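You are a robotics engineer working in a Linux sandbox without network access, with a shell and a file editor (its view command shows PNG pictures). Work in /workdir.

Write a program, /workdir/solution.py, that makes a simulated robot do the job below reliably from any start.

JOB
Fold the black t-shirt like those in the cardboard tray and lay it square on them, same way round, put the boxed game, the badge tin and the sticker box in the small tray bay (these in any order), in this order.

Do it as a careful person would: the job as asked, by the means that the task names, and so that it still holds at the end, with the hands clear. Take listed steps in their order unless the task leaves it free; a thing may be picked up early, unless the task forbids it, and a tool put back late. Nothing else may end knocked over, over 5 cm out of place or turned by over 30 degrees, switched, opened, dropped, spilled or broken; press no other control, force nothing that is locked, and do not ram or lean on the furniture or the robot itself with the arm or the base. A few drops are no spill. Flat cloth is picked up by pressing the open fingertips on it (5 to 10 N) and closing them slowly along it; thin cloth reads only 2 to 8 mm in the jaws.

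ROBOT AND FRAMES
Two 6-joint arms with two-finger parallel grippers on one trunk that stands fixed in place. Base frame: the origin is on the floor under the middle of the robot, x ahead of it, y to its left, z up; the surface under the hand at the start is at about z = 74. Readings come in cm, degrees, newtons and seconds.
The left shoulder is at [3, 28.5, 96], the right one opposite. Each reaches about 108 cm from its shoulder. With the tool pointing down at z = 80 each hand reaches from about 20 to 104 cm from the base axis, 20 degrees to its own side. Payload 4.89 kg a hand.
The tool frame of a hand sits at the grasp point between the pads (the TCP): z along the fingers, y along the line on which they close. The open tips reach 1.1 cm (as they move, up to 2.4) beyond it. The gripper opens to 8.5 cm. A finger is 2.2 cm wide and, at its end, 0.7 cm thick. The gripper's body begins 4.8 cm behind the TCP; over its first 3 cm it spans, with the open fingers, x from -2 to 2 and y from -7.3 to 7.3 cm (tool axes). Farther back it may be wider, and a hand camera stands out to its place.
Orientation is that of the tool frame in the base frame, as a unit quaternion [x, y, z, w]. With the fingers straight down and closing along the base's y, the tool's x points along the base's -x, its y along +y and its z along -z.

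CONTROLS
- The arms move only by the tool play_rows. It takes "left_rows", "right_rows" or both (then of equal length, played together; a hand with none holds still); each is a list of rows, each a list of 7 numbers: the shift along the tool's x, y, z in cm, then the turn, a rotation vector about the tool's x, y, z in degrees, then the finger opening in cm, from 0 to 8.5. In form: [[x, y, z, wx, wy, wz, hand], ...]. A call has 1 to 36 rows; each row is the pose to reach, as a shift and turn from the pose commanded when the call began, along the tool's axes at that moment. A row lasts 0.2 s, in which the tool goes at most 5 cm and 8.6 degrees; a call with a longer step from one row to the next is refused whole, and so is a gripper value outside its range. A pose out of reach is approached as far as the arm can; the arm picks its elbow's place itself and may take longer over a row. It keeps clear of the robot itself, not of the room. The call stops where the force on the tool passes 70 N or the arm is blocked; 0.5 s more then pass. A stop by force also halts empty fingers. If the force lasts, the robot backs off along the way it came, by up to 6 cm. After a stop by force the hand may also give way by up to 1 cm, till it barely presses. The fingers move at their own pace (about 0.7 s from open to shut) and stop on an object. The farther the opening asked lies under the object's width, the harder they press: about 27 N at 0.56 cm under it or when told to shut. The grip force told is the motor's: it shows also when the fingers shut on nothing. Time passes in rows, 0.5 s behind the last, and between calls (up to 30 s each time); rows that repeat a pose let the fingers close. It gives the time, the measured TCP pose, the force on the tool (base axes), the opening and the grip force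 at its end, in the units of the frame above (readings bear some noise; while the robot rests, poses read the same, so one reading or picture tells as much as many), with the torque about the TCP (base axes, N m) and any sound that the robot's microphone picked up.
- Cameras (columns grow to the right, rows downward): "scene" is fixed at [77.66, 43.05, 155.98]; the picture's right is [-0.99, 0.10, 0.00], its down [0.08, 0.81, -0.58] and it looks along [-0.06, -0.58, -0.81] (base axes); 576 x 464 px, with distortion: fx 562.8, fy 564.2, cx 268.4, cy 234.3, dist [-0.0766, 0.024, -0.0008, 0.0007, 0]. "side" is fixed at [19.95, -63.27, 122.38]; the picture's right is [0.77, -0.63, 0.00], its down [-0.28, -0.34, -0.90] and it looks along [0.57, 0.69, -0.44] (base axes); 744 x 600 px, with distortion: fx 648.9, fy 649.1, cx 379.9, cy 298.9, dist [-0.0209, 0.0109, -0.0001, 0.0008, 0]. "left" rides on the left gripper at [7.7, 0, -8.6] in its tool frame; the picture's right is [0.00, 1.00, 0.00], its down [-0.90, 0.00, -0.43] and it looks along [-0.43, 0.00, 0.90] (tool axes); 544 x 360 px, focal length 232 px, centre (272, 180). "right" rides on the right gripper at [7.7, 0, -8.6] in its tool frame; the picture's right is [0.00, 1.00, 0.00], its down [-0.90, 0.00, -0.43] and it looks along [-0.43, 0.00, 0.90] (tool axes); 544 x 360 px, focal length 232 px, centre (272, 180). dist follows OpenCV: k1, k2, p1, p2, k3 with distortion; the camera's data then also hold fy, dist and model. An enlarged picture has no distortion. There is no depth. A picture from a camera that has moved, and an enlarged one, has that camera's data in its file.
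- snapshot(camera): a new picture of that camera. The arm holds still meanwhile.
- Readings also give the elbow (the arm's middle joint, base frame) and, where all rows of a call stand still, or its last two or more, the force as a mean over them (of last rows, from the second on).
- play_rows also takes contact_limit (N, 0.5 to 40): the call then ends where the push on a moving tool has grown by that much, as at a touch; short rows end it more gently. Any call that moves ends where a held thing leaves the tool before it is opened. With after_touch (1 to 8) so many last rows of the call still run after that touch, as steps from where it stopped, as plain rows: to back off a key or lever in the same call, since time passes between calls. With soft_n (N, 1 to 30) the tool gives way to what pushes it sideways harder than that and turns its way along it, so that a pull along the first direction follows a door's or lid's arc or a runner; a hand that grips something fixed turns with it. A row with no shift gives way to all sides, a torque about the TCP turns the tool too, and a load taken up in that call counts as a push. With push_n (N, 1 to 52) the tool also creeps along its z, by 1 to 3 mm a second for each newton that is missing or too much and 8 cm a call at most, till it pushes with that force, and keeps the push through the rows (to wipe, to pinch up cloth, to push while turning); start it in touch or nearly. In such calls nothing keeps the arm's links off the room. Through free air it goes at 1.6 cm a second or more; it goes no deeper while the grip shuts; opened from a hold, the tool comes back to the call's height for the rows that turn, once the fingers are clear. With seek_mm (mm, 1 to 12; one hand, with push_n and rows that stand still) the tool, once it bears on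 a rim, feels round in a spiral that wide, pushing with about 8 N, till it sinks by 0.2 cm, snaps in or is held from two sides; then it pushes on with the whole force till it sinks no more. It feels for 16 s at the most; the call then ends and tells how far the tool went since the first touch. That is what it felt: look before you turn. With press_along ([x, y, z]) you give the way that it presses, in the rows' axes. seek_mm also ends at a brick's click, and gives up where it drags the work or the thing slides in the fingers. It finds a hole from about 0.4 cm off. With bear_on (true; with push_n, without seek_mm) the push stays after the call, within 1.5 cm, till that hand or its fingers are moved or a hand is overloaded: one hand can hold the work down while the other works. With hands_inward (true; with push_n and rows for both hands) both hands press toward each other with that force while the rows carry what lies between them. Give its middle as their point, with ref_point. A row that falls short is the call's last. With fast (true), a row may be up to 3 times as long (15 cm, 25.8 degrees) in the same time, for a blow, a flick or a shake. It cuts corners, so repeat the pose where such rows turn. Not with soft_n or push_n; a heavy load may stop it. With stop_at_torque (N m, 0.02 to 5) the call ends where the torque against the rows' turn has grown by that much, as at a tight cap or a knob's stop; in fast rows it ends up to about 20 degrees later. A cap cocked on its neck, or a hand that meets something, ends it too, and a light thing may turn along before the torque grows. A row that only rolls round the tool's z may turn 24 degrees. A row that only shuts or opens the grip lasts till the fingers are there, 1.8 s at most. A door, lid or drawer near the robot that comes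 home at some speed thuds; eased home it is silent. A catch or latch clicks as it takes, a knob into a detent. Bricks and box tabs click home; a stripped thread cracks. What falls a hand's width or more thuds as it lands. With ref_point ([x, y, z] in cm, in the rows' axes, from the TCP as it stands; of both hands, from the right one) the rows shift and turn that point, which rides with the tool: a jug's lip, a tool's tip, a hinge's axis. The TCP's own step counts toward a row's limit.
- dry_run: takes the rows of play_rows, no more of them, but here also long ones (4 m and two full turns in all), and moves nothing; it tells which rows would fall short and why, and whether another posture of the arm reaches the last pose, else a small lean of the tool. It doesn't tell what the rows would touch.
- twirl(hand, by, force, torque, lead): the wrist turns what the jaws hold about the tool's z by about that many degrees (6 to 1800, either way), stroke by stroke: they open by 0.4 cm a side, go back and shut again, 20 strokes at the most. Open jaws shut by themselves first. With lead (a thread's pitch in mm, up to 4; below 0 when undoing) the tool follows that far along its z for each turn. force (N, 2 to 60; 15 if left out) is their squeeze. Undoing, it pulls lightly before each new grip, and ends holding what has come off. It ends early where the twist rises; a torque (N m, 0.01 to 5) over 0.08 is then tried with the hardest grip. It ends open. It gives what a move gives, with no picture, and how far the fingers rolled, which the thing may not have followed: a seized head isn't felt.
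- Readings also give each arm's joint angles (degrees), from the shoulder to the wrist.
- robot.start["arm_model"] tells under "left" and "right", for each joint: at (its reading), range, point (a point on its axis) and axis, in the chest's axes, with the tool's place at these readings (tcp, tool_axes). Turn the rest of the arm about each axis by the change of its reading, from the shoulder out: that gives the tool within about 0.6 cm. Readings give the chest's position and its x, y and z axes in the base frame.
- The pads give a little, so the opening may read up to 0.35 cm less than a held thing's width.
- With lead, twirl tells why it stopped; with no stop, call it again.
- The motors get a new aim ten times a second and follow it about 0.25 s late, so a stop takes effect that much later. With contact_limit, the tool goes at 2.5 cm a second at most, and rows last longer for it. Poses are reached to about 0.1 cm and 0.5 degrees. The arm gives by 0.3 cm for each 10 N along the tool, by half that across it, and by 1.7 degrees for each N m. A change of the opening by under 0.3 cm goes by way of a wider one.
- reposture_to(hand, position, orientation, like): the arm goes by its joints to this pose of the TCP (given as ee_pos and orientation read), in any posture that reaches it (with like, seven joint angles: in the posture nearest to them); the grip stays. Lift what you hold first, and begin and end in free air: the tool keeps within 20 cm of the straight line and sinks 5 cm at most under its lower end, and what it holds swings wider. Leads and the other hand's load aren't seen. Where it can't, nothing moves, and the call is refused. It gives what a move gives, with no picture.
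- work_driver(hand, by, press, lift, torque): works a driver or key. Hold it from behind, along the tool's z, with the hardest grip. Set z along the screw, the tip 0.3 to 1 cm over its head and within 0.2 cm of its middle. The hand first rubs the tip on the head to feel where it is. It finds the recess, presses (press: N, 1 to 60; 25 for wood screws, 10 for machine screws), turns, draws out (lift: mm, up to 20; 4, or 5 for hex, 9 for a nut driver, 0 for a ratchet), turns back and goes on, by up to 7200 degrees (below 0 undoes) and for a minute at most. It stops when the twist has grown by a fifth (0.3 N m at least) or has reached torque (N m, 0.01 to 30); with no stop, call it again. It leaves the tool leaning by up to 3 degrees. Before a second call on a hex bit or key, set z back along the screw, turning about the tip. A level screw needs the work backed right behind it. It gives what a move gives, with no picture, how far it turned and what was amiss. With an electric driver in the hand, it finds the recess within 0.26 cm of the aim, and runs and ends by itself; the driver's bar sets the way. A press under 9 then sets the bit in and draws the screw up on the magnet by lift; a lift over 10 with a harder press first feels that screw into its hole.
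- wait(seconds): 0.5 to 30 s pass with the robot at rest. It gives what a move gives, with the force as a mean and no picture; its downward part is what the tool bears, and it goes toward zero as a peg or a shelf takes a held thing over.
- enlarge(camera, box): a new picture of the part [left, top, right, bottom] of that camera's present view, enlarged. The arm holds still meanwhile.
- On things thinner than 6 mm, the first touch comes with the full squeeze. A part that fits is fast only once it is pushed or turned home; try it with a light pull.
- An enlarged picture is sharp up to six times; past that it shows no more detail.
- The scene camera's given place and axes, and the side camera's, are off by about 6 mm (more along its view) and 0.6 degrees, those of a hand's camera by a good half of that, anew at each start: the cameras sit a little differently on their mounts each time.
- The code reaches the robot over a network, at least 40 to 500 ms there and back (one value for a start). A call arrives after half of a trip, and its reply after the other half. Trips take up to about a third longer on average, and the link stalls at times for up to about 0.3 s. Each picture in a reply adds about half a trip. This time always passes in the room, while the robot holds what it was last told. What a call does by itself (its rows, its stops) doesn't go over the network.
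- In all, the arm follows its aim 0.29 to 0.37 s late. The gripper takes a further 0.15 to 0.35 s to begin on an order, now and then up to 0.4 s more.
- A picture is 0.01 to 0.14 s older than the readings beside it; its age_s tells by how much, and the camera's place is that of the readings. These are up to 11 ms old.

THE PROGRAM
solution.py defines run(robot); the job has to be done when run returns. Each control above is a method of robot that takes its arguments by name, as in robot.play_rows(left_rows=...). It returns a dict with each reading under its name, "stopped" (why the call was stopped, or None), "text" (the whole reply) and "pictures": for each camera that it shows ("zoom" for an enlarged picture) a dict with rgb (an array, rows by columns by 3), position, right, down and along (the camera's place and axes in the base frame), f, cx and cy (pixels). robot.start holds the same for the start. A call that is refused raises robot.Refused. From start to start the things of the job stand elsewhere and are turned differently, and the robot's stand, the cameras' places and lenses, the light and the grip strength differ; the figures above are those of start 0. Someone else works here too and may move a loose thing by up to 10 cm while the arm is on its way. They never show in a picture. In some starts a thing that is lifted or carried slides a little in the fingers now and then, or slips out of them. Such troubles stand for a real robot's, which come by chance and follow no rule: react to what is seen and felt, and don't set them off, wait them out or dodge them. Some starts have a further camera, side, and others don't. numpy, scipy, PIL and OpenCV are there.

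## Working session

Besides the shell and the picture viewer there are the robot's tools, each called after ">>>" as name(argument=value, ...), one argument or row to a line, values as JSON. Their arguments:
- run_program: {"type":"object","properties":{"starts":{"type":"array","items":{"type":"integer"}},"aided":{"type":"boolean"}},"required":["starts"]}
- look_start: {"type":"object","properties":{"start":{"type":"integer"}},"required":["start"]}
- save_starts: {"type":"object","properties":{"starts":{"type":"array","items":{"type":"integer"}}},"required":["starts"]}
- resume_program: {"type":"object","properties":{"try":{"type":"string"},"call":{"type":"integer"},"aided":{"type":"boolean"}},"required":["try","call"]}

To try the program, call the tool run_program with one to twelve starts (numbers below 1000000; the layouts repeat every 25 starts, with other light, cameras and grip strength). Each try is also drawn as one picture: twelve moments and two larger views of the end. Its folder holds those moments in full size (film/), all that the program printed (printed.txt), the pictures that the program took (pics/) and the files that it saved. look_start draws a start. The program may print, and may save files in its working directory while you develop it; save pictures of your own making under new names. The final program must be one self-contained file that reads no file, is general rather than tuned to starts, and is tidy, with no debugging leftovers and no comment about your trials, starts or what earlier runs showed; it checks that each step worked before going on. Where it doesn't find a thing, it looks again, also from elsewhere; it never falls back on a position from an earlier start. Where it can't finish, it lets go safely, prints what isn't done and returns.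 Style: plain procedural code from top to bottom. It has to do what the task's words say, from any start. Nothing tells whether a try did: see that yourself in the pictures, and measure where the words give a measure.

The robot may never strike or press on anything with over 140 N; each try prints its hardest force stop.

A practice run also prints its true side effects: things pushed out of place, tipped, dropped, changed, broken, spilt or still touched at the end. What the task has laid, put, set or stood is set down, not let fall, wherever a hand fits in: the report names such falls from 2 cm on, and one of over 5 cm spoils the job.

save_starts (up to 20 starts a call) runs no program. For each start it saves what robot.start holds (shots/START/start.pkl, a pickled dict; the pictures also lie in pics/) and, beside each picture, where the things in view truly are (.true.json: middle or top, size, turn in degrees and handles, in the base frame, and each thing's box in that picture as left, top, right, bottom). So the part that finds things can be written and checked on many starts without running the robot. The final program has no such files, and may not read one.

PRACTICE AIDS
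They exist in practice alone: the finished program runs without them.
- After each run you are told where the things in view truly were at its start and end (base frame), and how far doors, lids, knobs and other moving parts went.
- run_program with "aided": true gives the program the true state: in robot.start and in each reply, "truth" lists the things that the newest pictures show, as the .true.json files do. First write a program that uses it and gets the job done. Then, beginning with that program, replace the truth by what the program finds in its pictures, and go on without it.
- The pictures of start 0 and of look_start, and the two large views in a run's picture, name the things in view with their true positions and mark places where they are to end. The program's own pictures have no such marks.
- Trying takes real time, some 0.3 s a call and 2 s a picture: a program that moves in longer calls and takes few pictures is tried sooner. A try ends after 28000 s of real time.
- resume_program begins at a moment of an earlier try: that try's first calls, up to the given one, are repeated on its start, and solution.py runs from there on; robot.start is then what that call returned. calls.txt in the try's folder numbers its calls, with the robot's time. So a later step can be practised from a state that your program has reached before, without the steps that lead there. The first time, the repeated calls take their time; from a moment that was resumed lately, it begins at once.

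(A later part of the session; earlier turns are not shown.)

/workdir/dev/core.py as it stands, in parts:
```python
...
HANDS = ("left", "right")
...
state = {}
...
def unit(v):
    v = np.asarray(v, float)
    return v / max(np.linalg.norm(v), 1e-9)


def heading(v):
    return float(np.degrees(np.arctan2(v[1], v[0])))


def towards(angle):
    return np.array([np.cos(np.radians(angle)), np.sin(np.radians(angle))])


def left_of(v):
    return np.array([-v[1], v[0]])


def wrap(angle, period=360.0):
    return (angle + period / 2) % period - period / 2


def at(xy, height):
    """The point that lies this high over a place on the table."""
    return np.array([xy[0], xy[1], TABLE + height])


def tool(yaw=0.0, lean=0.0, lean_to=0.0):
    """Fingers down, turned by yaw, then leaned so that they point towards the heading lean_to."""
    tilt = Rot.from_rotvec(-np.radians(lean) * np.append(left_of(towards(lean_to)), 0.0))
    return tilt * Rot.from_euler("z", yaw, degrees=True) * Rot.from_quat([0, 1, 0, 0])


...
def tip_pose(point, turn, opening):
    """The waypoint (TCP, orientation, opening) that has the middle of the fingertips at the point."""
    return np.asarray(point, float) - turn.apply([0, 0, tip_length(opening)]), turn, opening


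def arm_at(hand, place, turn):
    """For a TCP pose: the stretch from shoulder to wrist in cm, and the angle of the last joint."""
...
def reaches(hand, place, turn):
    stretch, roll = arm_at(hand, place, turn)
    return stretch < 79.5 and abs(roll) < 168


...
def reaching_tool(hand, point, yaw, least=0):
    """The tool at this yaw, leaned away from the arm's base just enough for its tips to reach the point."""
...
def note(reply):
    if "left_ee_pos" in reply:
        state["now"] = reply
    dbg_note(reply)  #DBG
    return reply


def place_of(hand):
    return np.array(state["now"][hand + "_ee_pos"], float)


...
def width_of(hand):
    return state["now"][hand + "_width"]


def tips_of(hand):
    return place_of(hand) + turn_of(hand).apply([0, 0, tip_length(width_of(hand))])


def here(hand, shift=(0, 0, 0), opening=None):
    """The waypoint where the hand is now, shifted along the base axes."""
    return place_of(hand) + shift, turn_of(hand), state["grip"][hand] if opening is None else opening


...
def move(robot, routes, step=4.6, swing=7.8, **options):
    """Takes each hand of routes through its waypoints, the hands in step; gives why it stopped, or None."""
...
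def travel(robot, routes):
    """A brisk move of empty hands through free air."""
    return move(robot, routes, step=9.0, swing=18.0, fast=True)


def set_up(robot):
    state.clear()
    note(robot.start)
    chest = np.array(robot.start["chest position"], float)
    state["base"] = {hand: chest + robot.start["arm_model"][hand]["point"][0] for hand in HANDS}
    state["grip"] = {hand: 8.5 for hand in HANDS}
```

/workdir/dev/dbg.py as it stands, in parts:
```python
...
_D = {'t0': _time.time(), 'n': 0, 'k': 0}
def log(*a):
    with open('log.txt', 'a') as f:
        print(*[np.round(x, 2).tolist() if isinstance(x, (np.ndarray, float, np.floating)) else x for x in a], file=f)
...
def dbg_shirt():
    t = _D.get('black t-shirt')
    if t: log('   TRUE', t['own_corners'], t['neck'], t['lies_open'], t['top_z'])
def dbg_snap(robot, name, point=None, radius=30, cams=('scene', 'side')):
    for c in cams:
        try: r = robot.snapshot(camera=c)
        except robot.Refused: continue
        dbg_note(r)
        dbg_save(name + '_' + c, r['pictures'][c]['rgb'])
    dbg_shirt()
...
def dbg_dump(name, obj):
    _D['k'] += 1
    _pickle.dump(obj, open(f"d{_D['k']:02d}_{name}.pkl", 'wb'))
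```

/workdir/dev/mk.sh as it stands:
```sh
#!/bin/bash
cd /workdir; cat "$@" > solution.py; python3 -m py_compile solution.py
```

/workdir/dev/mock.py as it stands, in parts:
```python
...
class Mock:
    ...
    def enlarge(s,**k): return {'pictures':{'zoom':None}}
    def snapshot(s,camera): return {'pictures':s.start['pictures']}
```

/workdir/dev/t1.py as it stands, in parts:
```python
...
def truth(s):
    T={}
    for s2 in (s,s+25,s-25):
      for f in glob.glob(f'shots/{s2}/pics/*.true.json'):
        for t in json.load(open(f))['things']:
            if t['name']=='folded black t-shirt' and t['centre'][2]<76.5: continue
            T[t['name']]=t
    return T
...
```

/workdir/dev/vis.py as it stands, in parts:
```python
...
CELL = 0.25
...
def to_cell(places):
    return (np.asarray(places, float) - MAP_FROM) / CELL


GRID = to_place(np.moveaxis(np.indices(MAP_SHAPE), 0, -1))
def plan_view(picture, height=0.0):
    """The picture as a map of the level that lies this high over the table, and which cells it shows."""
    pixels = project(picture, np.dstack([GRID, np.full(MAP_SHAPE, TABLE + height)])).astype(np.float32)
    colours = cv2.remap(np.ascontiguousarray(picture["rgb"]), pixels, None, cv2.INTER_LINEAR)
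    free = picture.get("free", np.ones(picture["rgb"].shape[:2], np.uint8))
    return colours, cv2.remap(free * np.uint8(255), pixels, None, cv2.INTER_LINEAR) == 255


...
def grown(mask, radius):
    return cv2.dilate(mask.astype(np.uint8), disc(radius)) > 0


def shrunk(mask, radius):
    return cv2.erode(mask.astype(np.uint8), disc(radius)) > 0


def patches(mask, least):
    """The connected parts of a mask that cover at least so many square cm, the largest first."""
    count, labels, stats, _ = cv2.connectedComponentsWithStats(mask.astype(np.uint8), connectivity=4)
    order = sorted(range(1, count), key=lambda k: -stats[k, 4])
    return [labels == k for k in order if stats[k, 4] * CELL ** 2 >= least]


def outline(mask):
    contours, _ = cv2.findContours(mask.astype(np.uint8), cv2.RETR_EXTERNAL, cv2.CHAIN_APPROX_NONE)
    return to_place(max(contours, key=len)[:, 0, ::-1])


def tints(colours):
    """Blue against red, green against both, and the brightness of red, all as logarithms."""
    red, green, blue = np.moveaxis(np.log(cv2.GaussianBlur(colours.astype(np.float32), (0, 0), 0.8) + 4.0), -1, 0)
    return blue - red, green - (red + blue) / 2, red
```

View /workdir/view/a.png

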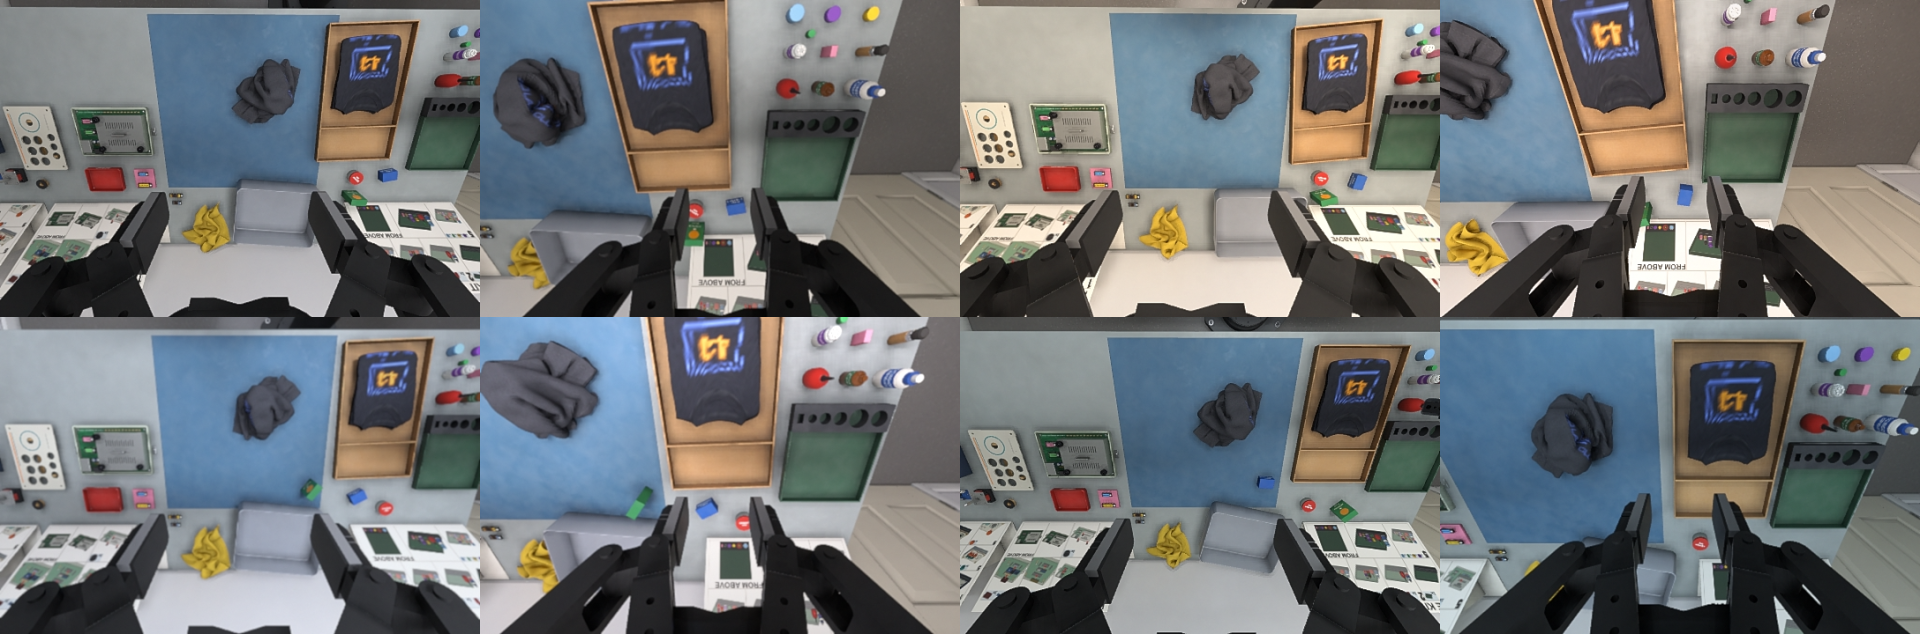

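```bash
cd /workdir; cat > dev/shirtvis.py <<'E'


def depth_map(mask):
    """How far each cell lies inside the mask, in cm; negative outside."""
    inside = cv2.distanceTransform(mask.astype(np.uint8), cv2.DIST_L2, 5)
    outside = cv2.distanceTransform((~mask).astype(np.uint8), cv2.DIST_L2, 5)
    return np.where(mask, inside - 0.5, 0.5 - outside) * CELL


def sample(values, places):
    return ndimage.map_coordinates(values, np.moveaxis(to_cell(places), -1, 0), order=1, mode="nearest")


def placed(points, pose):
    """Points given along and to the left of a pose (x, y, heading), as places on the table."""
    along = towards(pose[2])
    return np.asarray(pose[:2]) + np.asarray(points, float) @ np.array([along, left_of(along)])


def seen_from(places, pose):
    along = towards(pose[2])
    return (np.asarray(places, float) - pose[:2]) @ np.array([along, left_of(along)]).T


def traced(*corners):
    """Points along a line through the corners, and their mirror images."""
    half = np.vstack([np.linspace(a, b, int(np.linalg.norm(np.subtract(b, a))) + 2)
                      for a, b in zip(corners, corners[1:])])
    return np.vstack([half, half * (1, -1)])


def fit_edge(depth, points, pose):
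    """Moves a pose till the points lie on the edge of a mask; gives the pose and the mean miss in cm."""
    result = optimize.least_squares(lambda change: sample(depth, placed(points, pose + change - 1)), np.ones(3),
                                    loss="cauchy", f_scale=0.5, diff_step=0.05, x_scale=[1, 1, 3], max_nfev=20)
    return pose + result.x - 1, float(np.mean(np.minimum(np.abs(result.fun), 3.0)))


# ---------------------------------------------------------------- seeing the shirt

SHIRT_LENGTH = 43.3
SHIRT_HALF = 15.5
HEM_EDGE = traced((0, 0), (0, SHIRT_HALF), (16, SHIRT_HALF))
NECK_EDGE = traced((-1.3, 0), (-1.1, 3), (0, 5.2), (-1.7, 6.8), (-2.6, 9))
SHOULDER_EDGE = traced((-1.3, 0), (-1.1, 3), (0, 5.2), (-1.7, 6.8), (-4.5, 14))


def find_hem(mask):
    """The middle of the hem, headed towards the neck, if the hem lies open."""
    depth = depth_map(mask)
    corners = cv2.approxPolyDP(outline(mask).astype(np.float32), 1.0, True)[:, 0].astype(float)
    guesses = [np.append((a + b) / 2, heading(b - a) + 90) for a in corners for b in corners
               if 23 < np.linalg.norm(b - a) < 35]
    guesses.sort(key=lambda pose: np.abs(sample(depth, placed(HEM_EDGE, pose))).mean())
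    fits = [fit_edge(depth, HEM_EDGE, pose) for pose in guesses[:3]]
    fits = [(pose, miss) for pose, miss in fits if miss < 0.9 and sample(depth, placed([(8, 0)], pose))[0] > 5]
    log('hem', *[(np.round(p, 1).tolist(), round(m, 2)) for p, m in fits])  #DBG
    return min(fits, key=lambda fit: fit[1])[0] if fits else None


def edge_at(mask, pose, along, side):
    """How far the mask reaches to one side (+1 left, -1 right) of a pose's axis, at that place along it."""
    offsets = np.arange(0, 30, CELL)
    inside = sample(mask.astype(np.float32), placed(np.c_[np.full(len(offsets), along), side * offsets], pose)) > 0.5
    return float(offsets[inside].max()) if inside.any() else 0.0
E
cat > dev/e4.py <<'E'

def look(robot, centre, name):
    eye = np.array([54.0, centre[1]])
    turn = tool(0, 10.4 - np.degrees(np.arctan2(centre[0] - 48, 70)), 180)
    routes = {"right": [here("right", (0, 0, max(0, 86 - place_of("right")[2]))), (at(eye, 60), turn, 8.5)]}
    park = tip_pose(at((48, 10), 38), tool(0), 4.0)
    if np.linalg.norm(place_of("left") - park[0]) > 2:
        routes["left"] = [here("left", (0, 0, max(0, 86 - place_of("left")[2]))), park]
    travel(robot, routes)
    r = note(robot.enlarge(camera="right", box=[111, 0, 433, 213]))
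    dbg_dump(name, r["pictures"]["zoom"]); dbg_shirt()
    return shirt_mask(r["pictures"]["zoom"], centre)

def shirt_mask(pic, centre):
    colours, seen = plan_view(pic, 0.4)
    blue, green, light = tints(colours)
    area = seen & (np.abs(GRID - centre) < (25, 27)).all(axis=2)
    mat = area & (blue > np.percentile(blue[area], 80) - 0.15)
    b0, l0 = np.median(blue[mat]), np.median(light[mat])
    m = area & (blue < b0 - 0.23) & (blue > b0 - 0.75) & (light < l0 + 0.3)
    return ndimage.binary_fill_holes(patches(grown(shrunk(m, 0.5), 0.5), 50)[0])

def pinch(robot, grips, opening=4.0, level=0.0, hover=8, clear=0.9):
    travel(robot, {h: [tip_pose(at(p, level + hover), turn, opening)] for h, (p, turn, v) in grips.items()})
    move(robot, {h: [tip_pose(at(p, level + clear), turn, opening)] for h, (p, turn, v) in grips.items()}, step=3.0)
    steps = [(0.8, 0.02), (0.6, 0.2), (0.4, 0.4), (0, 0.6), (0, 0.9), (0, 0.92)]
    move(robot, {h: [here(h)] * int(2 + 2 * clear) + [here(h, np.append(v, 0) * opening / 2 * k + (0.02 * i, 0, 0), opening * w) for i, (w, k) in enumerate(steps, 1)] for h, (p, turn, v) in grips.items()}, push_n=6)
    weak = [h for h in grips if state["now"][h + "_finger_force"] < 14]
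    if weak:
        move(robot, {h: [here(h, (0.03, 0, 0), max(0.32, width_of(h) - 0.1)), here(h, (0.06, 0, 0), max(0.32, width_of(h) - 0.1)), here(h, (0.03, 0, 0.1), 0), here(h, (0, 0, 0.2), 0)] for h in weak})

def let_go(robot, hands, opening=4.0, away=(0, 0)):
    move(robot, {h: [here(h, opening=opening), here(h, (*away, 0.5), opening), here(h, (*away, 3), opening), here(h, (*away, 7.5), opening)] for h in hands})

def spread(robot, a, b, off):
    phi = heading(b - a)
    pinch(robot, {"left": (b, tool(phi - 180), (0, 0)), "right": (a, tool(phi), (0, 0))}, hover=14)
    m = np.array([53.0 + 0.4 * off[0], -21 + off[1]])
    tl, tr = tool(0, 35, -80), tool(150, 42, 0)
    move(robot, {"left": [here("left", (0, 0, 15)), tip_pose(at(m - (14, 0), 40), tl, 0)], "right": [here("right", (0, 0, 15)), tip_pose(at(m + (14, 0), 40), tool(150, 25, 0), 0)]})
    move(robot, {"left": [here("left", (-8, 0, 0))], "right": [tip_pose(at(m + (23, 0), 40), tool(150, 42, 0), 0)]}, step=0.5, contact_limit=2.5)
    half = min(np.linalg.norm(tips_of("left") - tips_of("right")) / 2 - 0.5, 22)
    move(robot, {"left": [tip_pose(at(m + (-half, 0), 29), tl, 0), tip_pose(at(m + (-half, -20), 11), tool(0, 55, -90), 0), tip_pose(at(m + (-half + 2, -31), 1.5), tool(0, 55, -90), 0)],
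                 "right": [tip_pose(at(m + (half, 0), 29), tr, 0), tip_pose(at(m + (half, -20), 11), tool(140, 38, 0), 0), tip_pose(at(m + (half - 2, -31), 1.5), tool(135, 35, -20), 0)]}, step=3.5)
    let_go(robot, HANDS, 2.5)

def lay(robot, hem, h0, h1, off):
    u = unit(h0 - h1)
    yaw = wrap(heading(u), 180)
    lean = next(k for k in range(0, 40, 3) if k > 26 or arm_at("left", *tip_pose(at(h0, 8), tool(yaw, k, yaw), 4)[:2])[0] < 79)
    pinch(robot, {"left": (h0, tool(yaw, lean, yaw), (0, 0)), "right": (h1, tool(yaw), (0, 0))}, hover=10)
    half = np.linalg.norm(h0 - h1) / 2 + 0.25
    yaw += wrap(90 - heading(u))
    x0, yc = max(26.0, 26 + off[0]), -40 + off[1]
    mid = np.array([42.0, yc + 6])
    v = unit(u + (0, 1)); m1 = (mid + (h0 + h1) / 2) / 2
    L = lambda p, z, lean, to: tip_pose(at(p, z), tool(yaw, lean, to), 0)
    move(robot, {"left": [tip_pose(at(m1 + half * v, 16), reaching_tool("left", at(m1 + half * v, 16), yaw - wrap(90 - heading(v))), 0), L(mid + (0, half), 32, 10, -70)] + [L((x0, yc + half), 48, 25, -110)] * 4,
                 "right": [tip_pose(at(m1 - half * v, 16), tool(yaw - wrap(90 - heading(v))), 0), L(mid - (0, half), 32, 15, 200)] + [L((x0, yc - half), 48, 40, 200)] * 4})
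    move(robot, {"left": [L((x0, yc + half), 40, 25, -110), L((x0 + 20, yc + half), 21, 20, -70), L((x0 + 38, yc + half), 5, 22, -50), L((x0 + 43, yc + half), 1, 22, -50)],
                 "right": [L((x0, yc - half), 40, 40, 200), L((x0 + 20, yc - half), 21, 20, 200), L((x0 + 38, yc - half), 5, 0, 200), L((x0 + 43, yc - half), 0.8, 0, 200)]}, step=3.5)
    let_go(robot, HANDS, 3, (1.5, 0))

def fold_over(robot, mask, axis, side, picks, tilt):
    inward = -side * left_of(towards(axis[2]))
    grips, routes = {}, {}
    for hand, along in picks.items():
        edge = min(edge_at(mask, axis, along + d, side) for d in (-0.8, 0.8))
        yaw = axis[2] + 180
        grips[hand] = (placed((along, side * (edge - 0.3)), axis), tool(yaw), inward)
        r = edge - 0.3 - 1.6 - 9.0
        log('fold', side, along, edge, r)
        routes[hand] = []
        for a in (45, 90, 135, 180):
            p = at(placed((along, side * (9.0 + r * np.cos(np.radians(a)))), axis), 0.3 + a / 180 * 0.9 + 0.7 * r * np.sin(np.radians(a)))
            turn = tool(yaw, tilt * a / 180, heading(-inward)) if hand == "right" else reaching_tool(hand, p, yaw, int(a / 8))
            routes[hand].append(tip_pose(p, turn, 0))
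    pinch(robot, grips, 3.5)
    move(robot, routes, step=2.5)
    let_go(robot, picks, 2.5, 2 * inward)

def pair(pose, along, height, half, lean=(20, 15)):
    pl, pr = at(placed((along, half), pose), height), at(placed((along, -half), pose), height)
    tl = tool(pose[2] - 90, lean[0], pose[2] - 90)
    if arm_at("left", *tip_pose(pl, tl, 0)[:2])[0] > 78.5:
        tl = reaching_tool("left", pl, pose[2] - 70, lean[0])
    return tip_pose(pl, tl, 0), tip_pose(pr, tool(pose[2] + 90, lean[1], pose[2] + 90), 0)

def both(robot, pairs, **k):
    return move(robot, dict(zip(HANDS, zip(*pairs))), **k)

def run(robot):
    set_up(robot)
    c = np.array(_D['black t-shirt']['centre'][:2])
    off = np.round((c - (48.5, -31.5)) / 5) * 5
    variant = int(round(robot.start['left_ee_pos'][0] * 100)) % 4
    finish = int(round(robot.start['left_ee_pos'][1] * 100)) % 2
    log('variant', variant, finish, off)
    centre = np.array([52.0, -40.0]) + off
    P = outline(look(robot, centre, 'heap'))
    note(robot.snapshot(camera='left'))
    i, j = np.unravel_index(np.argmax(np.linalg.norm(P[:, None] - P[None], axis=2)), (len(P),) * 2)
    a, b = sorted([P[i], P[j]], key=lambda p: p[1])
    u = unit(b - a)
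    spread(robot, a + 1.5 * u, b - 1.5 * u, off)
    hem = find_hem(look(robot, centre, 'spread'))
    if hem is None: return
    t0 = np.array(_D['black t-shirt']['own_corners'])[0, :2]
    h0, h1 = sorted(placed([(0.2, 14.2), (0.2, -14.2)], hem), key=lambda p: np.linalg.norm(p - t0))
    lay(robot, hem, h0, h1, off)
    mask = look(robot, centre, 'laid')
    hem = find_hem(mask)
    neck, miss = fit_edge(depth_map(mask), SHOULDER_EDGE, np.append(placed((SHIRT_LENGTH, 0), hem), hem[2]))
    axis = np.append(hem[:2], heading(neck[:2] - hem[:2]))
    length = np.linalg.norm(neck[:2] - hem[:2])
    log('neck', neck, miss, axis, length)
    for side in (1, -1):
        top, low = length - 9.5, 2.0
        plan = [[{"right": top}, {"right": low}], [{"right": low}, {"right": top}], [{"right": top}, {"right": 5.0}], [{"right": top}, {"right": low}]][variant]
        if variant == 3 and side == -1: plan = [{"left": top, "right": low}]
        for picks in plan:
            fold_over(robot, mask, axis, side, picks, 0 if variant == 0 else 30)
            mask = look(robot, centre, 'fold')
    neck, miss = fit_edge(depth_map(mask), NECK_EDGE, neck)
    log('neck', neck, miss)
    strip = np.append(neck[:2], wrap(axis[2] + 180))
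    fwd = towards(strip[2]); half = 7.2
    pinch(robot, {h: (placed((2.2, s * half), strip), w[1], fwd) for h, s, w in zip(HANDS, (1, -1), pair(strip, 2.2, 0, half))}, 3.5)
    t = _D['folded black t-shirt']; stack = np.array([*t['centre'][:2], t['yaw'] + 90])
    if finish == 0:
        both(robot, [pair(strip, 6, 8, half), pair(strip, 20, 28, half), pair(strip, 25, 42, half), pair(strip, 25, 49, half)] + [pair(stack, 9, 49, half)] * 6, step=3.5)
        dbg_snap(robot, 'hang')
        both(robot, [pair(stack, 9, 43, half), pair(stack, -11.5, 24, half), pair(stack, -4, 20, half), pair(stack, 4, 12, half), pair(stack, 7.6, 6.3, half)], step=2.5)
        let_go(robot, HANDS, 2.5, 1.5 * towards(stack[2]))
    else:
        both(robot, [pair(strip, 7, 7, half), pair(strip, 15, 14, half), pair(strip, 24, 16, half), pair(strip, 35, 10, half), pair(strip, length - 2.0, 1.8, half)], step=3)
        let_go(robot, HANDS, 2.5, 1.5 * fwd)
        mask = look(robot, centre, 'half')
        grips = {}
        for h, s in zip(HANDS, (1, -1)):
            end = edge_at(mask, np.append(placed((25, 0), strip), strip[2] - 90), -s * half, 1) + 25
            p = placed((end - 0.8, s * half), strip)
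            turn = tool(strip[2] + 90, 15, strip[2] + 90)
            if h == "left":
                turn = next((t for t in [tool(strip[2] - y, k, strip[2] - y) for y, k in ((90, 20), (75, 22), (65, 26))] if reaches(h, *tip_pose(at(p, 6), t, 5)[:2])), tool(strip[2] - 60, 32, strip[2] - 60))
            grips[h] = (p, turn, -fwd)
        pinch(robot, grips, 5.0, clear=1.5)
        both(robot, [pair(strip, end - 6, 8, half), pair(strip, end - 16, 19, half), pair(strip, end - 20, 29, half)] + [pair(stack, -11.5, 29, half)] * 4, step=3.5)
        dbg_snap(robot, 'hang')
        both(robot, [pair(stack, -11.5, 24, half), pair(stack, -3, 18, half), pair(stack, 4.5, 11, half), pair(stack, 7.3, 6, half)], step=2.5)
        let_go(robot, HANDS, 3.5, 1.5 * towards(stack[2]))
    travel(robot, {"left": [here("left", (0, 0, 8)), (at(stack[:2] + (6, 0), 34), tool(0, 10, 180), 8.5)], "right": [here("right", (0, 0, 8)), (at((50, -35), 30), tool(0), 8.5)]})
    dbg_dump('end', note(robot.enlarge(camera="left", box=[111, 0, 433, 213]))["pictures"]["zoom"]); dbg_shirt()
E
dev/mk.sh dev/core.py dev/dbg.py dev/vis.py dev/shirtvis.py dev/e4.py
cat > dev/t2.py <<'E'
import sys,os,pickle; sys.path.insert(0,'/workdir/dev'); os.chdir('/workdir')
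exec(open('/workdir/dev/t1.py').read().split("if __name")[0])
from mock import Mock
exec(open('/workdir/solution.py').read())
for s in map(int,sys.argv[1:]):
    os.chdir('/workdir'); _D.update(truth(s)); os.makedirs('/tmp/m',exist_ok=True); os.chdir('/tmp/m'); open('log.txt','w')
    r=Mock(s); P=[pickle.load(open(f'/workdir/runs/006_start{s}/{n}.pkl','rb')) for n in ('d01_heap','d05_spread','d07_laid')]
    r.enlarge=lambda **k: {'pictures':{'zoom':P.pop(0) if len(P)>1 else P[0]}}
    run(r); os.system("grep -v '^\\[' log.txt | grep -v TRUE")
E
python3 dev/t2.py 10 0 | tail -n +14 | awk '{ if ($0 ~ /t=/) { if (match($0,/\((-?[0-9.]+),/)) { v=substr($0,RSTART+1,RLENGTH-2)+0; if (v<7 || $0 ~ /both|pinch<run/) print } } else print }'
python3 -c "
import pickle
for s in range(25):
    d=pickle.load(open(f'shots/{s}/start.pkl','rb')); print(s,int(round(d['left_ee_pos'][0]*100))%4, int(round(d['left_ee_pos'][1]*100))%2,end='; ')"
```

```text
spread<run                 t= 12.2 n=14 (6.4, 'w3', 'w2', 0) l: st 61..68.7 roll 54 r: st 33..54.7 roll 147
spread<run                 t= 16.4 n=17 (5.7, 'cam', 'up', 16) l: st 58..60.6 roll 59 r: st 53..54.6 roll 148
spread<run                 t= 20.6 n=17 (1.9, 'cam', 'up', 7) l: st 52..75.0 roll 73 r: st 41..51.7 roll 160
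let_go<spread              t= 22.2 n= 4 (6.3, 'w1', 'sh', 3) l: st 74..75.0 roll 73 r: st 42..41.9 roll 160
travel<look                t= 25.0 n=10 (5.8, 'w2', 'up', 0) l: st 56..74.0 roll 73 r: st 42..75.8 roll 160
lay<run                    t= 41.4 n=20 (6.3, 'kn', 'up', 2) l: st 66..75.8 roll 150 r: st 47..54.5 roll 121
travel<pinch               t= 98.0 n= 7 (2.1, 'kn', 'sh', 6) l: st 56..65.6 roll 30 r: st 22..67.6 roll 150
pinch<run                  t= 99.4 n= 3 (3.3, 'w3', 'sh', 0) l: st 65..65.4 roll 30 r: st 19..21.0 roll 150
pinch<run                  t=102.0 n= 9 (3.7, 'w3', 'sh', 0) l: st 65..65.8 roll 31 r: st 19..20.4 roll 150
both<run                   t=109.8 n=35 (6.1, 'kn', 'sh', 2) l: st 63..78.1 roll 63 r: st 22..67.0 roll 146
both<run                   t=116.0 n=27 (12.2, 'fi', 'fi', 0) l: st 35..61.3 roll 63 r: st 34..64.0 roll 82
spread<run                 t= 20.8 n=17 (5.1, 'cam', 'up', 9) l: st 49..70.8 roll 71 r: st 43..54.8 roll 155
hem ([46.3, -25.3, -79.8], 0.37)
hem ([71.8, -42.4, 177.2], 0.3)
neck [28.35, -40.67, 177.1] 0.14 [71.75, -42.41, 177.7] 43.44
fold 1 33.94 18.5 7.6
fold 1 2.0 16.25 5.35
fold -1 33.94 18.75 7.85
fold -1 2.0 15.75 4.85
neck [28.34, -40.63, 176.17] 0.16

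fold_over<run              t= 79.8 n=10 (6.0, 'w2', 'up', 7) l: st 63..67.9 roll 57 r: st 53..54.2 roll 21
let_go<fold_over           t= 81.4 n= 4 (4.1, 'w2', 'up', 3) l: st 67..69.8 roll 58 r: st 53..54.4 roll 23
travel<look                t= 83.8 n= 8 (3.9, 'w2', 'up', 0) l: st 57..69.9 roll 58 r: st 55..74.5 roll 23
travel<pinch               t= 86.0 n= 7 (2.7, 'kn', 'sh', 6) l: st 55..60.8 roll 32 r: st 19..66.2 roll 146
pinch<run                  t= 87.4 n= 3 (4.2, 'kn', 'sh', 0) l: st 60..60.5 roll 32 r: st 15..17.9 roll 146
pinch<run                  t= 90.0 n= 9 (5.1, 'w3', 'sh', 0) l: st 60..60.9 roll 33 r: st 15..16.9 roll 146
both<run                   t= 97.6 n=34 (6.1, 'kn', 'sh', 2) l: st 61..78.3 roll 71 r: st 19..67.7 roll 142
both<run                   t=103.8 n=27 (12.2, 'fi', 'fi', 0) l: st 36..64.2 roll 71 r: st 37..66.2 roll 77
0 3 0; 1 2 0; 2 1 1; 3 2 1; 4 0 1; 5 1 1; 6 0 1; 7 3 1; 8 1 0; 9 0 1; 10 2 0; 11 0 1; 12 2 0; 13 0 0; 14 0 1; 15 1 1; 16 1 0; 17 0 1; 18 2 1; 19 1 1; 20 3 1; 21 2 0; 22 3 1; 23 1 0; 24 1 1; 
```

```bash
cd /workdir; sed -i 's/lean=(20, 15)/lean=(24, 0)/; s/max(26.0, 26 + off\[0\])/max(27.0, 26 + off[0])/' dev/e4.py; dev/mk.sh dev/core.py dev/dbg.py dev/vis.py dev/shirtvis.py dev/e4.py; python3 dev/t2.py 19 | grep -A30 't= 9[0-9]' | grep t=
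```

```text
fold_over<run              t= 92.4 n=10 (34.3, 'kn', 'w2', 0) l: st 59..59.0 roll 23 r: st 23..24.2 roll 47
let_go<fold_over           t= 94.0 n= 4 (40.5, 'cam', 'up', 3) l: st 59..59.0 roll 23 r: st 24..27.9 roll 49
travel<look                t= 96.2 n= 7 (39.7, 'w2', 'el', 1) l: st 59..59.0 roll 23 r: st 29..74.5 roll 49
travel<pinch               t= 98.4 n= 7 (4.1, 'kn', 'sh', 6) l: st 55..62.8 roll 32 r: st 18..66.3 roll 137
pinch<run                  t= 99.8 n= 3 (5.5, 'kn', 'sh', 0) l: st 62..62.6 roll 32 r: st 15..16.9 roll 137
pinch<run                  t=102.4 n= 9 (6.1, 'w3', 'sh', 0) l: st 62..63.2 roll 33 r: st 15..16.4 roll 137
both<run                   t=107.2 n=20 (9.1, 'w3', 'sh', 0) l: st 64..78.0 roll 44 r: st 18..54.2 roll 133
let_go<run                 t=108.8 n= 4 (11.5, 'w3', 'w3', 0) l: st 78..79.0 roll 29 r: st 54..57.1 roll 109
travel<look                t=111.2 n= 8 (11.5, 'w3', 'w3', 0) l: st 59..78.9 roll 29 r: st 57..74.5 roll 109
travel<pinch               t=113.4 n= 7 (12.1, 'fi', 'fi', 6) l: st 59..80.9 roll 19 r: st 57..69.8 roll 115
pinch<run                  t=114.8 n= 3 (12.1, 'fi', 'fi', 0) l: st 81..80.9 roll 19 r: st 56..57.0 roll 115
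pinch<run                  t=117.8 n=11 (12.1, 'fi', 'fi', 0) l: st 79..80.9 roll 19 r: st 54..56.3 roll 116
both<run                   t=124.2 n=28 (10.2, 'w3', 'w3', 5) l: st 42..78.7 roll 58 r: st 43..53.0 roll 116
both<run                   t=128.2 n=16 (10.3, 'w3', 'w3', 0) l: st 39..45.3 roll 68 r: st 41..46.1 roll 75
let_go<run                 t=129.8 n= 4 (10.3, 'w3', 'w3', 0) l: st 45..48.2 roll 68 r: st 46..49.6 roll 75
travel<run                 t=132.0 n= 7 (10.3, 'w3', 'w3', 0) l: st 51..69.9 roll 68 r: st 46..53.1 roll 75
```

```bash
cd /workdir && ls -la . dev && cat dev/core.py && cat dev/dbg.py
```

```text
.:
total 64
drwxr-xr-x  9 agent agent  4096 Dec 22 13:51 .
drwxr-xr-x 22 root  root   4096 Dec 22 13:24 ..
drwxr-xr-x  2 agent agent  4096 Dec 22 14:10 __pycache__
drwxr-xr-x  2 agent agent  4096 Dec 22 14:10 dev
drwxr-xr-x  2 agent agent  4096 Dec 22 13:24 pics
drwxr-xr-x 16 agent agent  4096 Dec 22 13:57 runs
drwxr-xr-x 42 agent agent  4096 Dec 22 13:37 shots
-rw-r--r--  1 agent agent 23743 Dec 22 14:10 solution.py
drwxr-xr-x  3 agent agent  4096 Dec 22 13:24 start0
drwxr-xr-x  2 agent agent  4096 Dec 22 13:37 view

dev:
total 96
drwxr-xr-x 2 agent agent  4096 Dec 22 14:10 .
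drwxr-xr-x 9 agent agent  4096 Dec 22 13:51 ..
-rw-r--r-- 1 agent agent  6333 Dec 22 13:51 core.py
-rw-r--r-- 1 agent agent  1701 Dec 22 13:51 dbg.py
-rw-r--r-- 1 agent agent  1261 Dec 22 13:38 e1.py
-rw-r--r-- 1 agent agent  1368 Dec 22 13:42 e2.py
-rw-r--r-- 1 agent agent  5704 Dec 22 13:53 e3.py
-rw-r--r-- 1 agent agent 10211 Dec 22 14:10 e4.py
-rw-r--r-- 1 agent agent  3332 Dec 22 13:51 kin.py
-rw-r--r-- 1 agent agent  2576 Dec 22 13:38 lib0.py
-rw-r--r-- 1 agent agent   386 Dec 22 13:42 mg.py
-rwxr-xr-x 1 agent agent    83 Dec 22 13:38 mk.sh
-rw-r--r-- 1 agent agent  2168 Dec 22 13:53 mock.py
-rw-r--r-- 1 agent agent   992 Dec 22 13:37 montage.py
-rw-r--r-- 1 agent agent  3083 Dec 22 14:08 shirtvis.py
-rw-r--r-- 1 agent agent   583 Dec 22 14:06 show.py
-rw-r--r-- 1 agent agent  1394 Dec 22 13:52 t1.py
-rw-r--r-- 1 agent agent   629 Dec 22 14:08 t2.py
-rw-r--r-- 1 agent agent   919 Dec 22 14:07 t3.py
-rw-r--r-- 1 agent agent  2415 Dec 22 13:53 vis.py
import cv2
import numpy as np
from scipy import ndimage, optimize
from scipy.spatial.transform import Rotation as Rot

HANDS = ("left", "right")
TABLE = 74.0
state = {}


class Trouble(Exception):
    """A step that cannot be finished."""


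# ---------------------------------------------------------------- geometry

def unit(v):
    v = np.asarray(v, float)
    return v / max(np.linalg.norm(v), 1e-9)


def heading(v):
    return float(np.degrees(np.arctan2(v[1], v[0])))


def towards(angle):
    return np.array([np.cos(np.radians(angle)), np.sin(np.radians(angle))])


def left_of(v):
    return np.array([-v[1], v[0]])


def wrap(angle, period=360.0):
    return (angle + period / 2) % period - period / 2


def at(xy, height):
    """The point that lies this high over a place on the table."""
    return np.array([xy[0], xy[1], TABLE + height])


def tool(yaw=0.0, lean=0.0, lean_to=0.0):
    """Fingers down, turned by yaw, then leaned so that they point towards the heading lean_to."""
    tilt = Rot.from_rotvec(-np.radians(lean) * np.append(left_of(towards(lean_to)), 0.0))
    return tilt * Rot.from_euler("z", yaw, degrees=True) * Rot.from_quat([0, 1, 0, 0])


def tip_length(opening):
    """How far the fingertips reach beyond the TCP."""
    return float(np.interp(opening, [0, 2, 3, 4, 5, 6, 7, 8.5], [2.4, 2.36, 2.29, 2.18, 2.03, 1.83, 1.58, 1.1]))


def tip_pose(point, turn, opening):
    """The waypoint (TCP, orientation, opening) that has the middle of the fingertips at the point."""
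    return np.asarray(point, float) - turn.apply([0, 0, tip_length(opening)]), turn, opening


def arm_at(hand, place, turn):
    """For a TCP pose: the stretch from shoulder to wrist in cm, and the angle of the last joint."""
    side = 1 if hand == "left" else -1
    along, across = turn.apply([0, 0, 1]), turn.apply([1, 0, 0])
    wrist = place - 24.2 * along - state["base"][hand]
    out = towards(heading(wrist) + side * np.degrees(np.arcsin(min(1.0, 13.4 / np.linalg.norm(wrist[:2])))))
    normal = np.append(left_of(out), 0.0)
    link = unit(np.cross(along, normal))
    joint = wrist - 10.0 * link
    roll = np.degrees(np.arctan2(np.cross(across, link) @ along, -across @ link))
    return float(np.hypot(joint[:2] @ out, joint[2])), float(roll)


def reaches(hand, place, turn):
    stretch, roll = arm_at(hand, place, turn)
    return stretch < 79.5 and abs(roll) < 168


def outward(hand, point):
    """The heading from an arm's base to a point."""
    return heading(np.asarray(point)[:2] - state["base"][hand][:2])


def reaching_tool(hand, point, yaw, least=0):
    """The tool at this yaw, leaned away from the arm's base just enough for its tips to reach the point."""
    for lean in range(least, 66, 3):
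        turn = tool(yaw, lean, outward(hand, point))
        if arm_at(hand, *tip_pose(point, turn, 0)[:2])[0] < 78.5:
            break
    return turn


# ---------------------------------------------------------------- moving

def note(reply):
    if "left_ee_pos" in reply:
        state["now"] = reply
    dbg_note(reply)  #DBG
    return reply


def place_of(hand):
    return np.array(state["now"][hand + "_ee_pos"], float)


def turn_of(hand):
    return Rot.from_quat(state["now"][hand + "_orientation"])


def width_of(hand):
    return state["now"][hand + "_width"]


def tips_of(hand):
    return place_of(hand) + turn_of(hand).apply([0, 0, tip_length(width_of(hand))])


def here(hand, shift=(0, 0, 0), opening=None):
    """The waypoint where the hand is now, shifted along the base axes."""
    return place_of(hand) + shift, turn_of(hand), state["grip"][hand] if opening is None else opening


def lean_and_yaw(hand, place, turn):
    """An orientation as a tilt vector and a yaw; the yaw is counted the way round that the wrist can go."""
    along = turn.apply([0, 0, 1])
    tilt = unit(np.cross([0, 0, -1], along)) * np.arccos(np.clip(-along[2], -1, 1))
    yaw = heading((Rot.from_rotvec(-tilt) * turn).apply([-1, 0, 0]))
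    rough = outward(hand, place) - arm_at(hand, place, turn)[1]
    return np.append(tilt, np.radians(rough + wrap(yaw - rough)))


def move(robot, routes, step=4.6, swing=7.8, **options):
    """Takes each hand of routes through its waypoints, the hands in step; gives why it stopped, or None."""
    poses = {hand: [] for hand in routes}
    last = {hand: here(hand) for hand in routes}
    for leg in zip(*routes.values()):
        goal = dict(zip(routes, leg))
        angles = {hand: (lean_and_yaw(hand, *last[hand][:2]), lean_and_yaw(hand, *goal[hand][:2])) for hand in routes}
        count = 1
        for hand, (first, second) in angles.items():
            count = max(count, np.linalg.norm(goal[hand][0] - last[hand][0]) / step,
                        1.1 * np.degrees(np.linalg.norm(second - first)) / swing)
        count = int(np.ceil(count))
        for hand, (first, second) in angles.items():
            for part in np.arange(1, count + 1) / count:
                mix = first + part * (second - first)
                poses[hand].append((last[hand][0] + part * (goal[hand][0] - last[hand][0]),
                                    Rot.from_rotvec(mix[:3]) * tool(np.degrees(mix[3])), goal[hand][2]))
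        last = goal
    for begin in range(0, max(map(len, poses.values())), 36):
        rows = {}
        for hand in routes:
            back = turn_of(hand).inv()
            rows[hand + "_rows"] = [
                [*map(float, back.apply(place - place_of(hand))),
                 *map(float, (back * turn).as_rotvec(degrees=True)), float(opening)]
                for place, turn, opening in poses[hand][begin:begin + 36]]
            state["grip"][hand] = rows[hand + "_rows"][-1][6]
        stopped = note(robot.play_rows(**rows, **options))["stopped"]
        dbg_move(rows, options, {h: poses[h][begin:begin + 36][-1] for h in routes})  #DBG
        if stopped:
            return stopped
    return None


def travel(robot, routes):
    """A brisk move of empty hands through free air."""
    return move(robot, routes, step=9.0, swing=18.0, fast=True)


def set_up(robot):
    state.clear()
    note(robot.start)
    chest = np.array(robot.start["chest position"], float)
    state["base"] = {hand: chest + robot.start["arm_model"][hand]["point"][0] for hand in HANDS}
    state["grip"] = {hand: 8.5 for hand in HANDS}


import time as _time, pickle as _pickle, sys as _sys
_D = {'t0': _time.time(), 'n': 0, 'k': 0}
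def log(*a):
    with open('log.txt', 'a') as f:
        print(*[np.round(x, 2).tolist() if isinstance(x, (np.ndarray, float, np.floating)) else x for x in a], file=f)
def dbg_note(r):
    if r.get('truth'):
        for t in r['truth']:
            if t['name'] == 'folded black t-shirt' and t['centre'][2] < 76.5: continue
            _D[t['name']] = t
def dbg_move(rows, options, goals):
    r = state['now']
    f = _sys._getframe(2)
    if f.f_code.co_name == 'travel': f = f.f_back
    keys = ('t:', 'left_', 'right_', 'chest', 'left joints', 'right joints', 'truth')
    extra = ' | '.join(l for l in r['text'].split('\n') if not l.startswith(keys))
    log(f"[{f.f_code.co_name}] t={r['t']} real={_time.time()-_D['t0']:.0f} n={len(next(iter(rows.values())))}",
        *[f"{h[0]}:{np.round(tips_of(h)-[0,0,74],1).tolist()} e{np.linalg.norm(place_of(h)-goals[h][0]):.1f} F{r[h+'_ft_force']} w{r[h+'_width']} g{r[h+'_finger_force']}" for h in goals], extra[:300])
def dbg_shirt():
    t = _D.get('black t-shirt')
    if t: log('   TRUE', t['own_corners'], t['neck'], t['lies_open'], t['top_z'])
def dbg_snap(robot, name, point=None, radius=30, cams=('scene', 'side')):
    for c in cams:
        try: r = robot.snapshot(camera=c)
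        except robot.Refused: continue
        dbg_note(r)
        dbg_save(name + '_' + c, r['pictures'][c]['rgb'])
    dbg_shirt()
def dbg_save(name, rgb):
    _D['k'] += 1
    cv2.imwrite(f"d{_D['k']:02d}_{name}.png", rgb[..., ::-1] if rgb.ndim == 3 else rgb)
def dbg_dump(name, obj):
    _D['k'] += 1
    _pickle.dump(obj, open(f"d{_D['k']:02d}_{name}.pkl", 'wb'))
```

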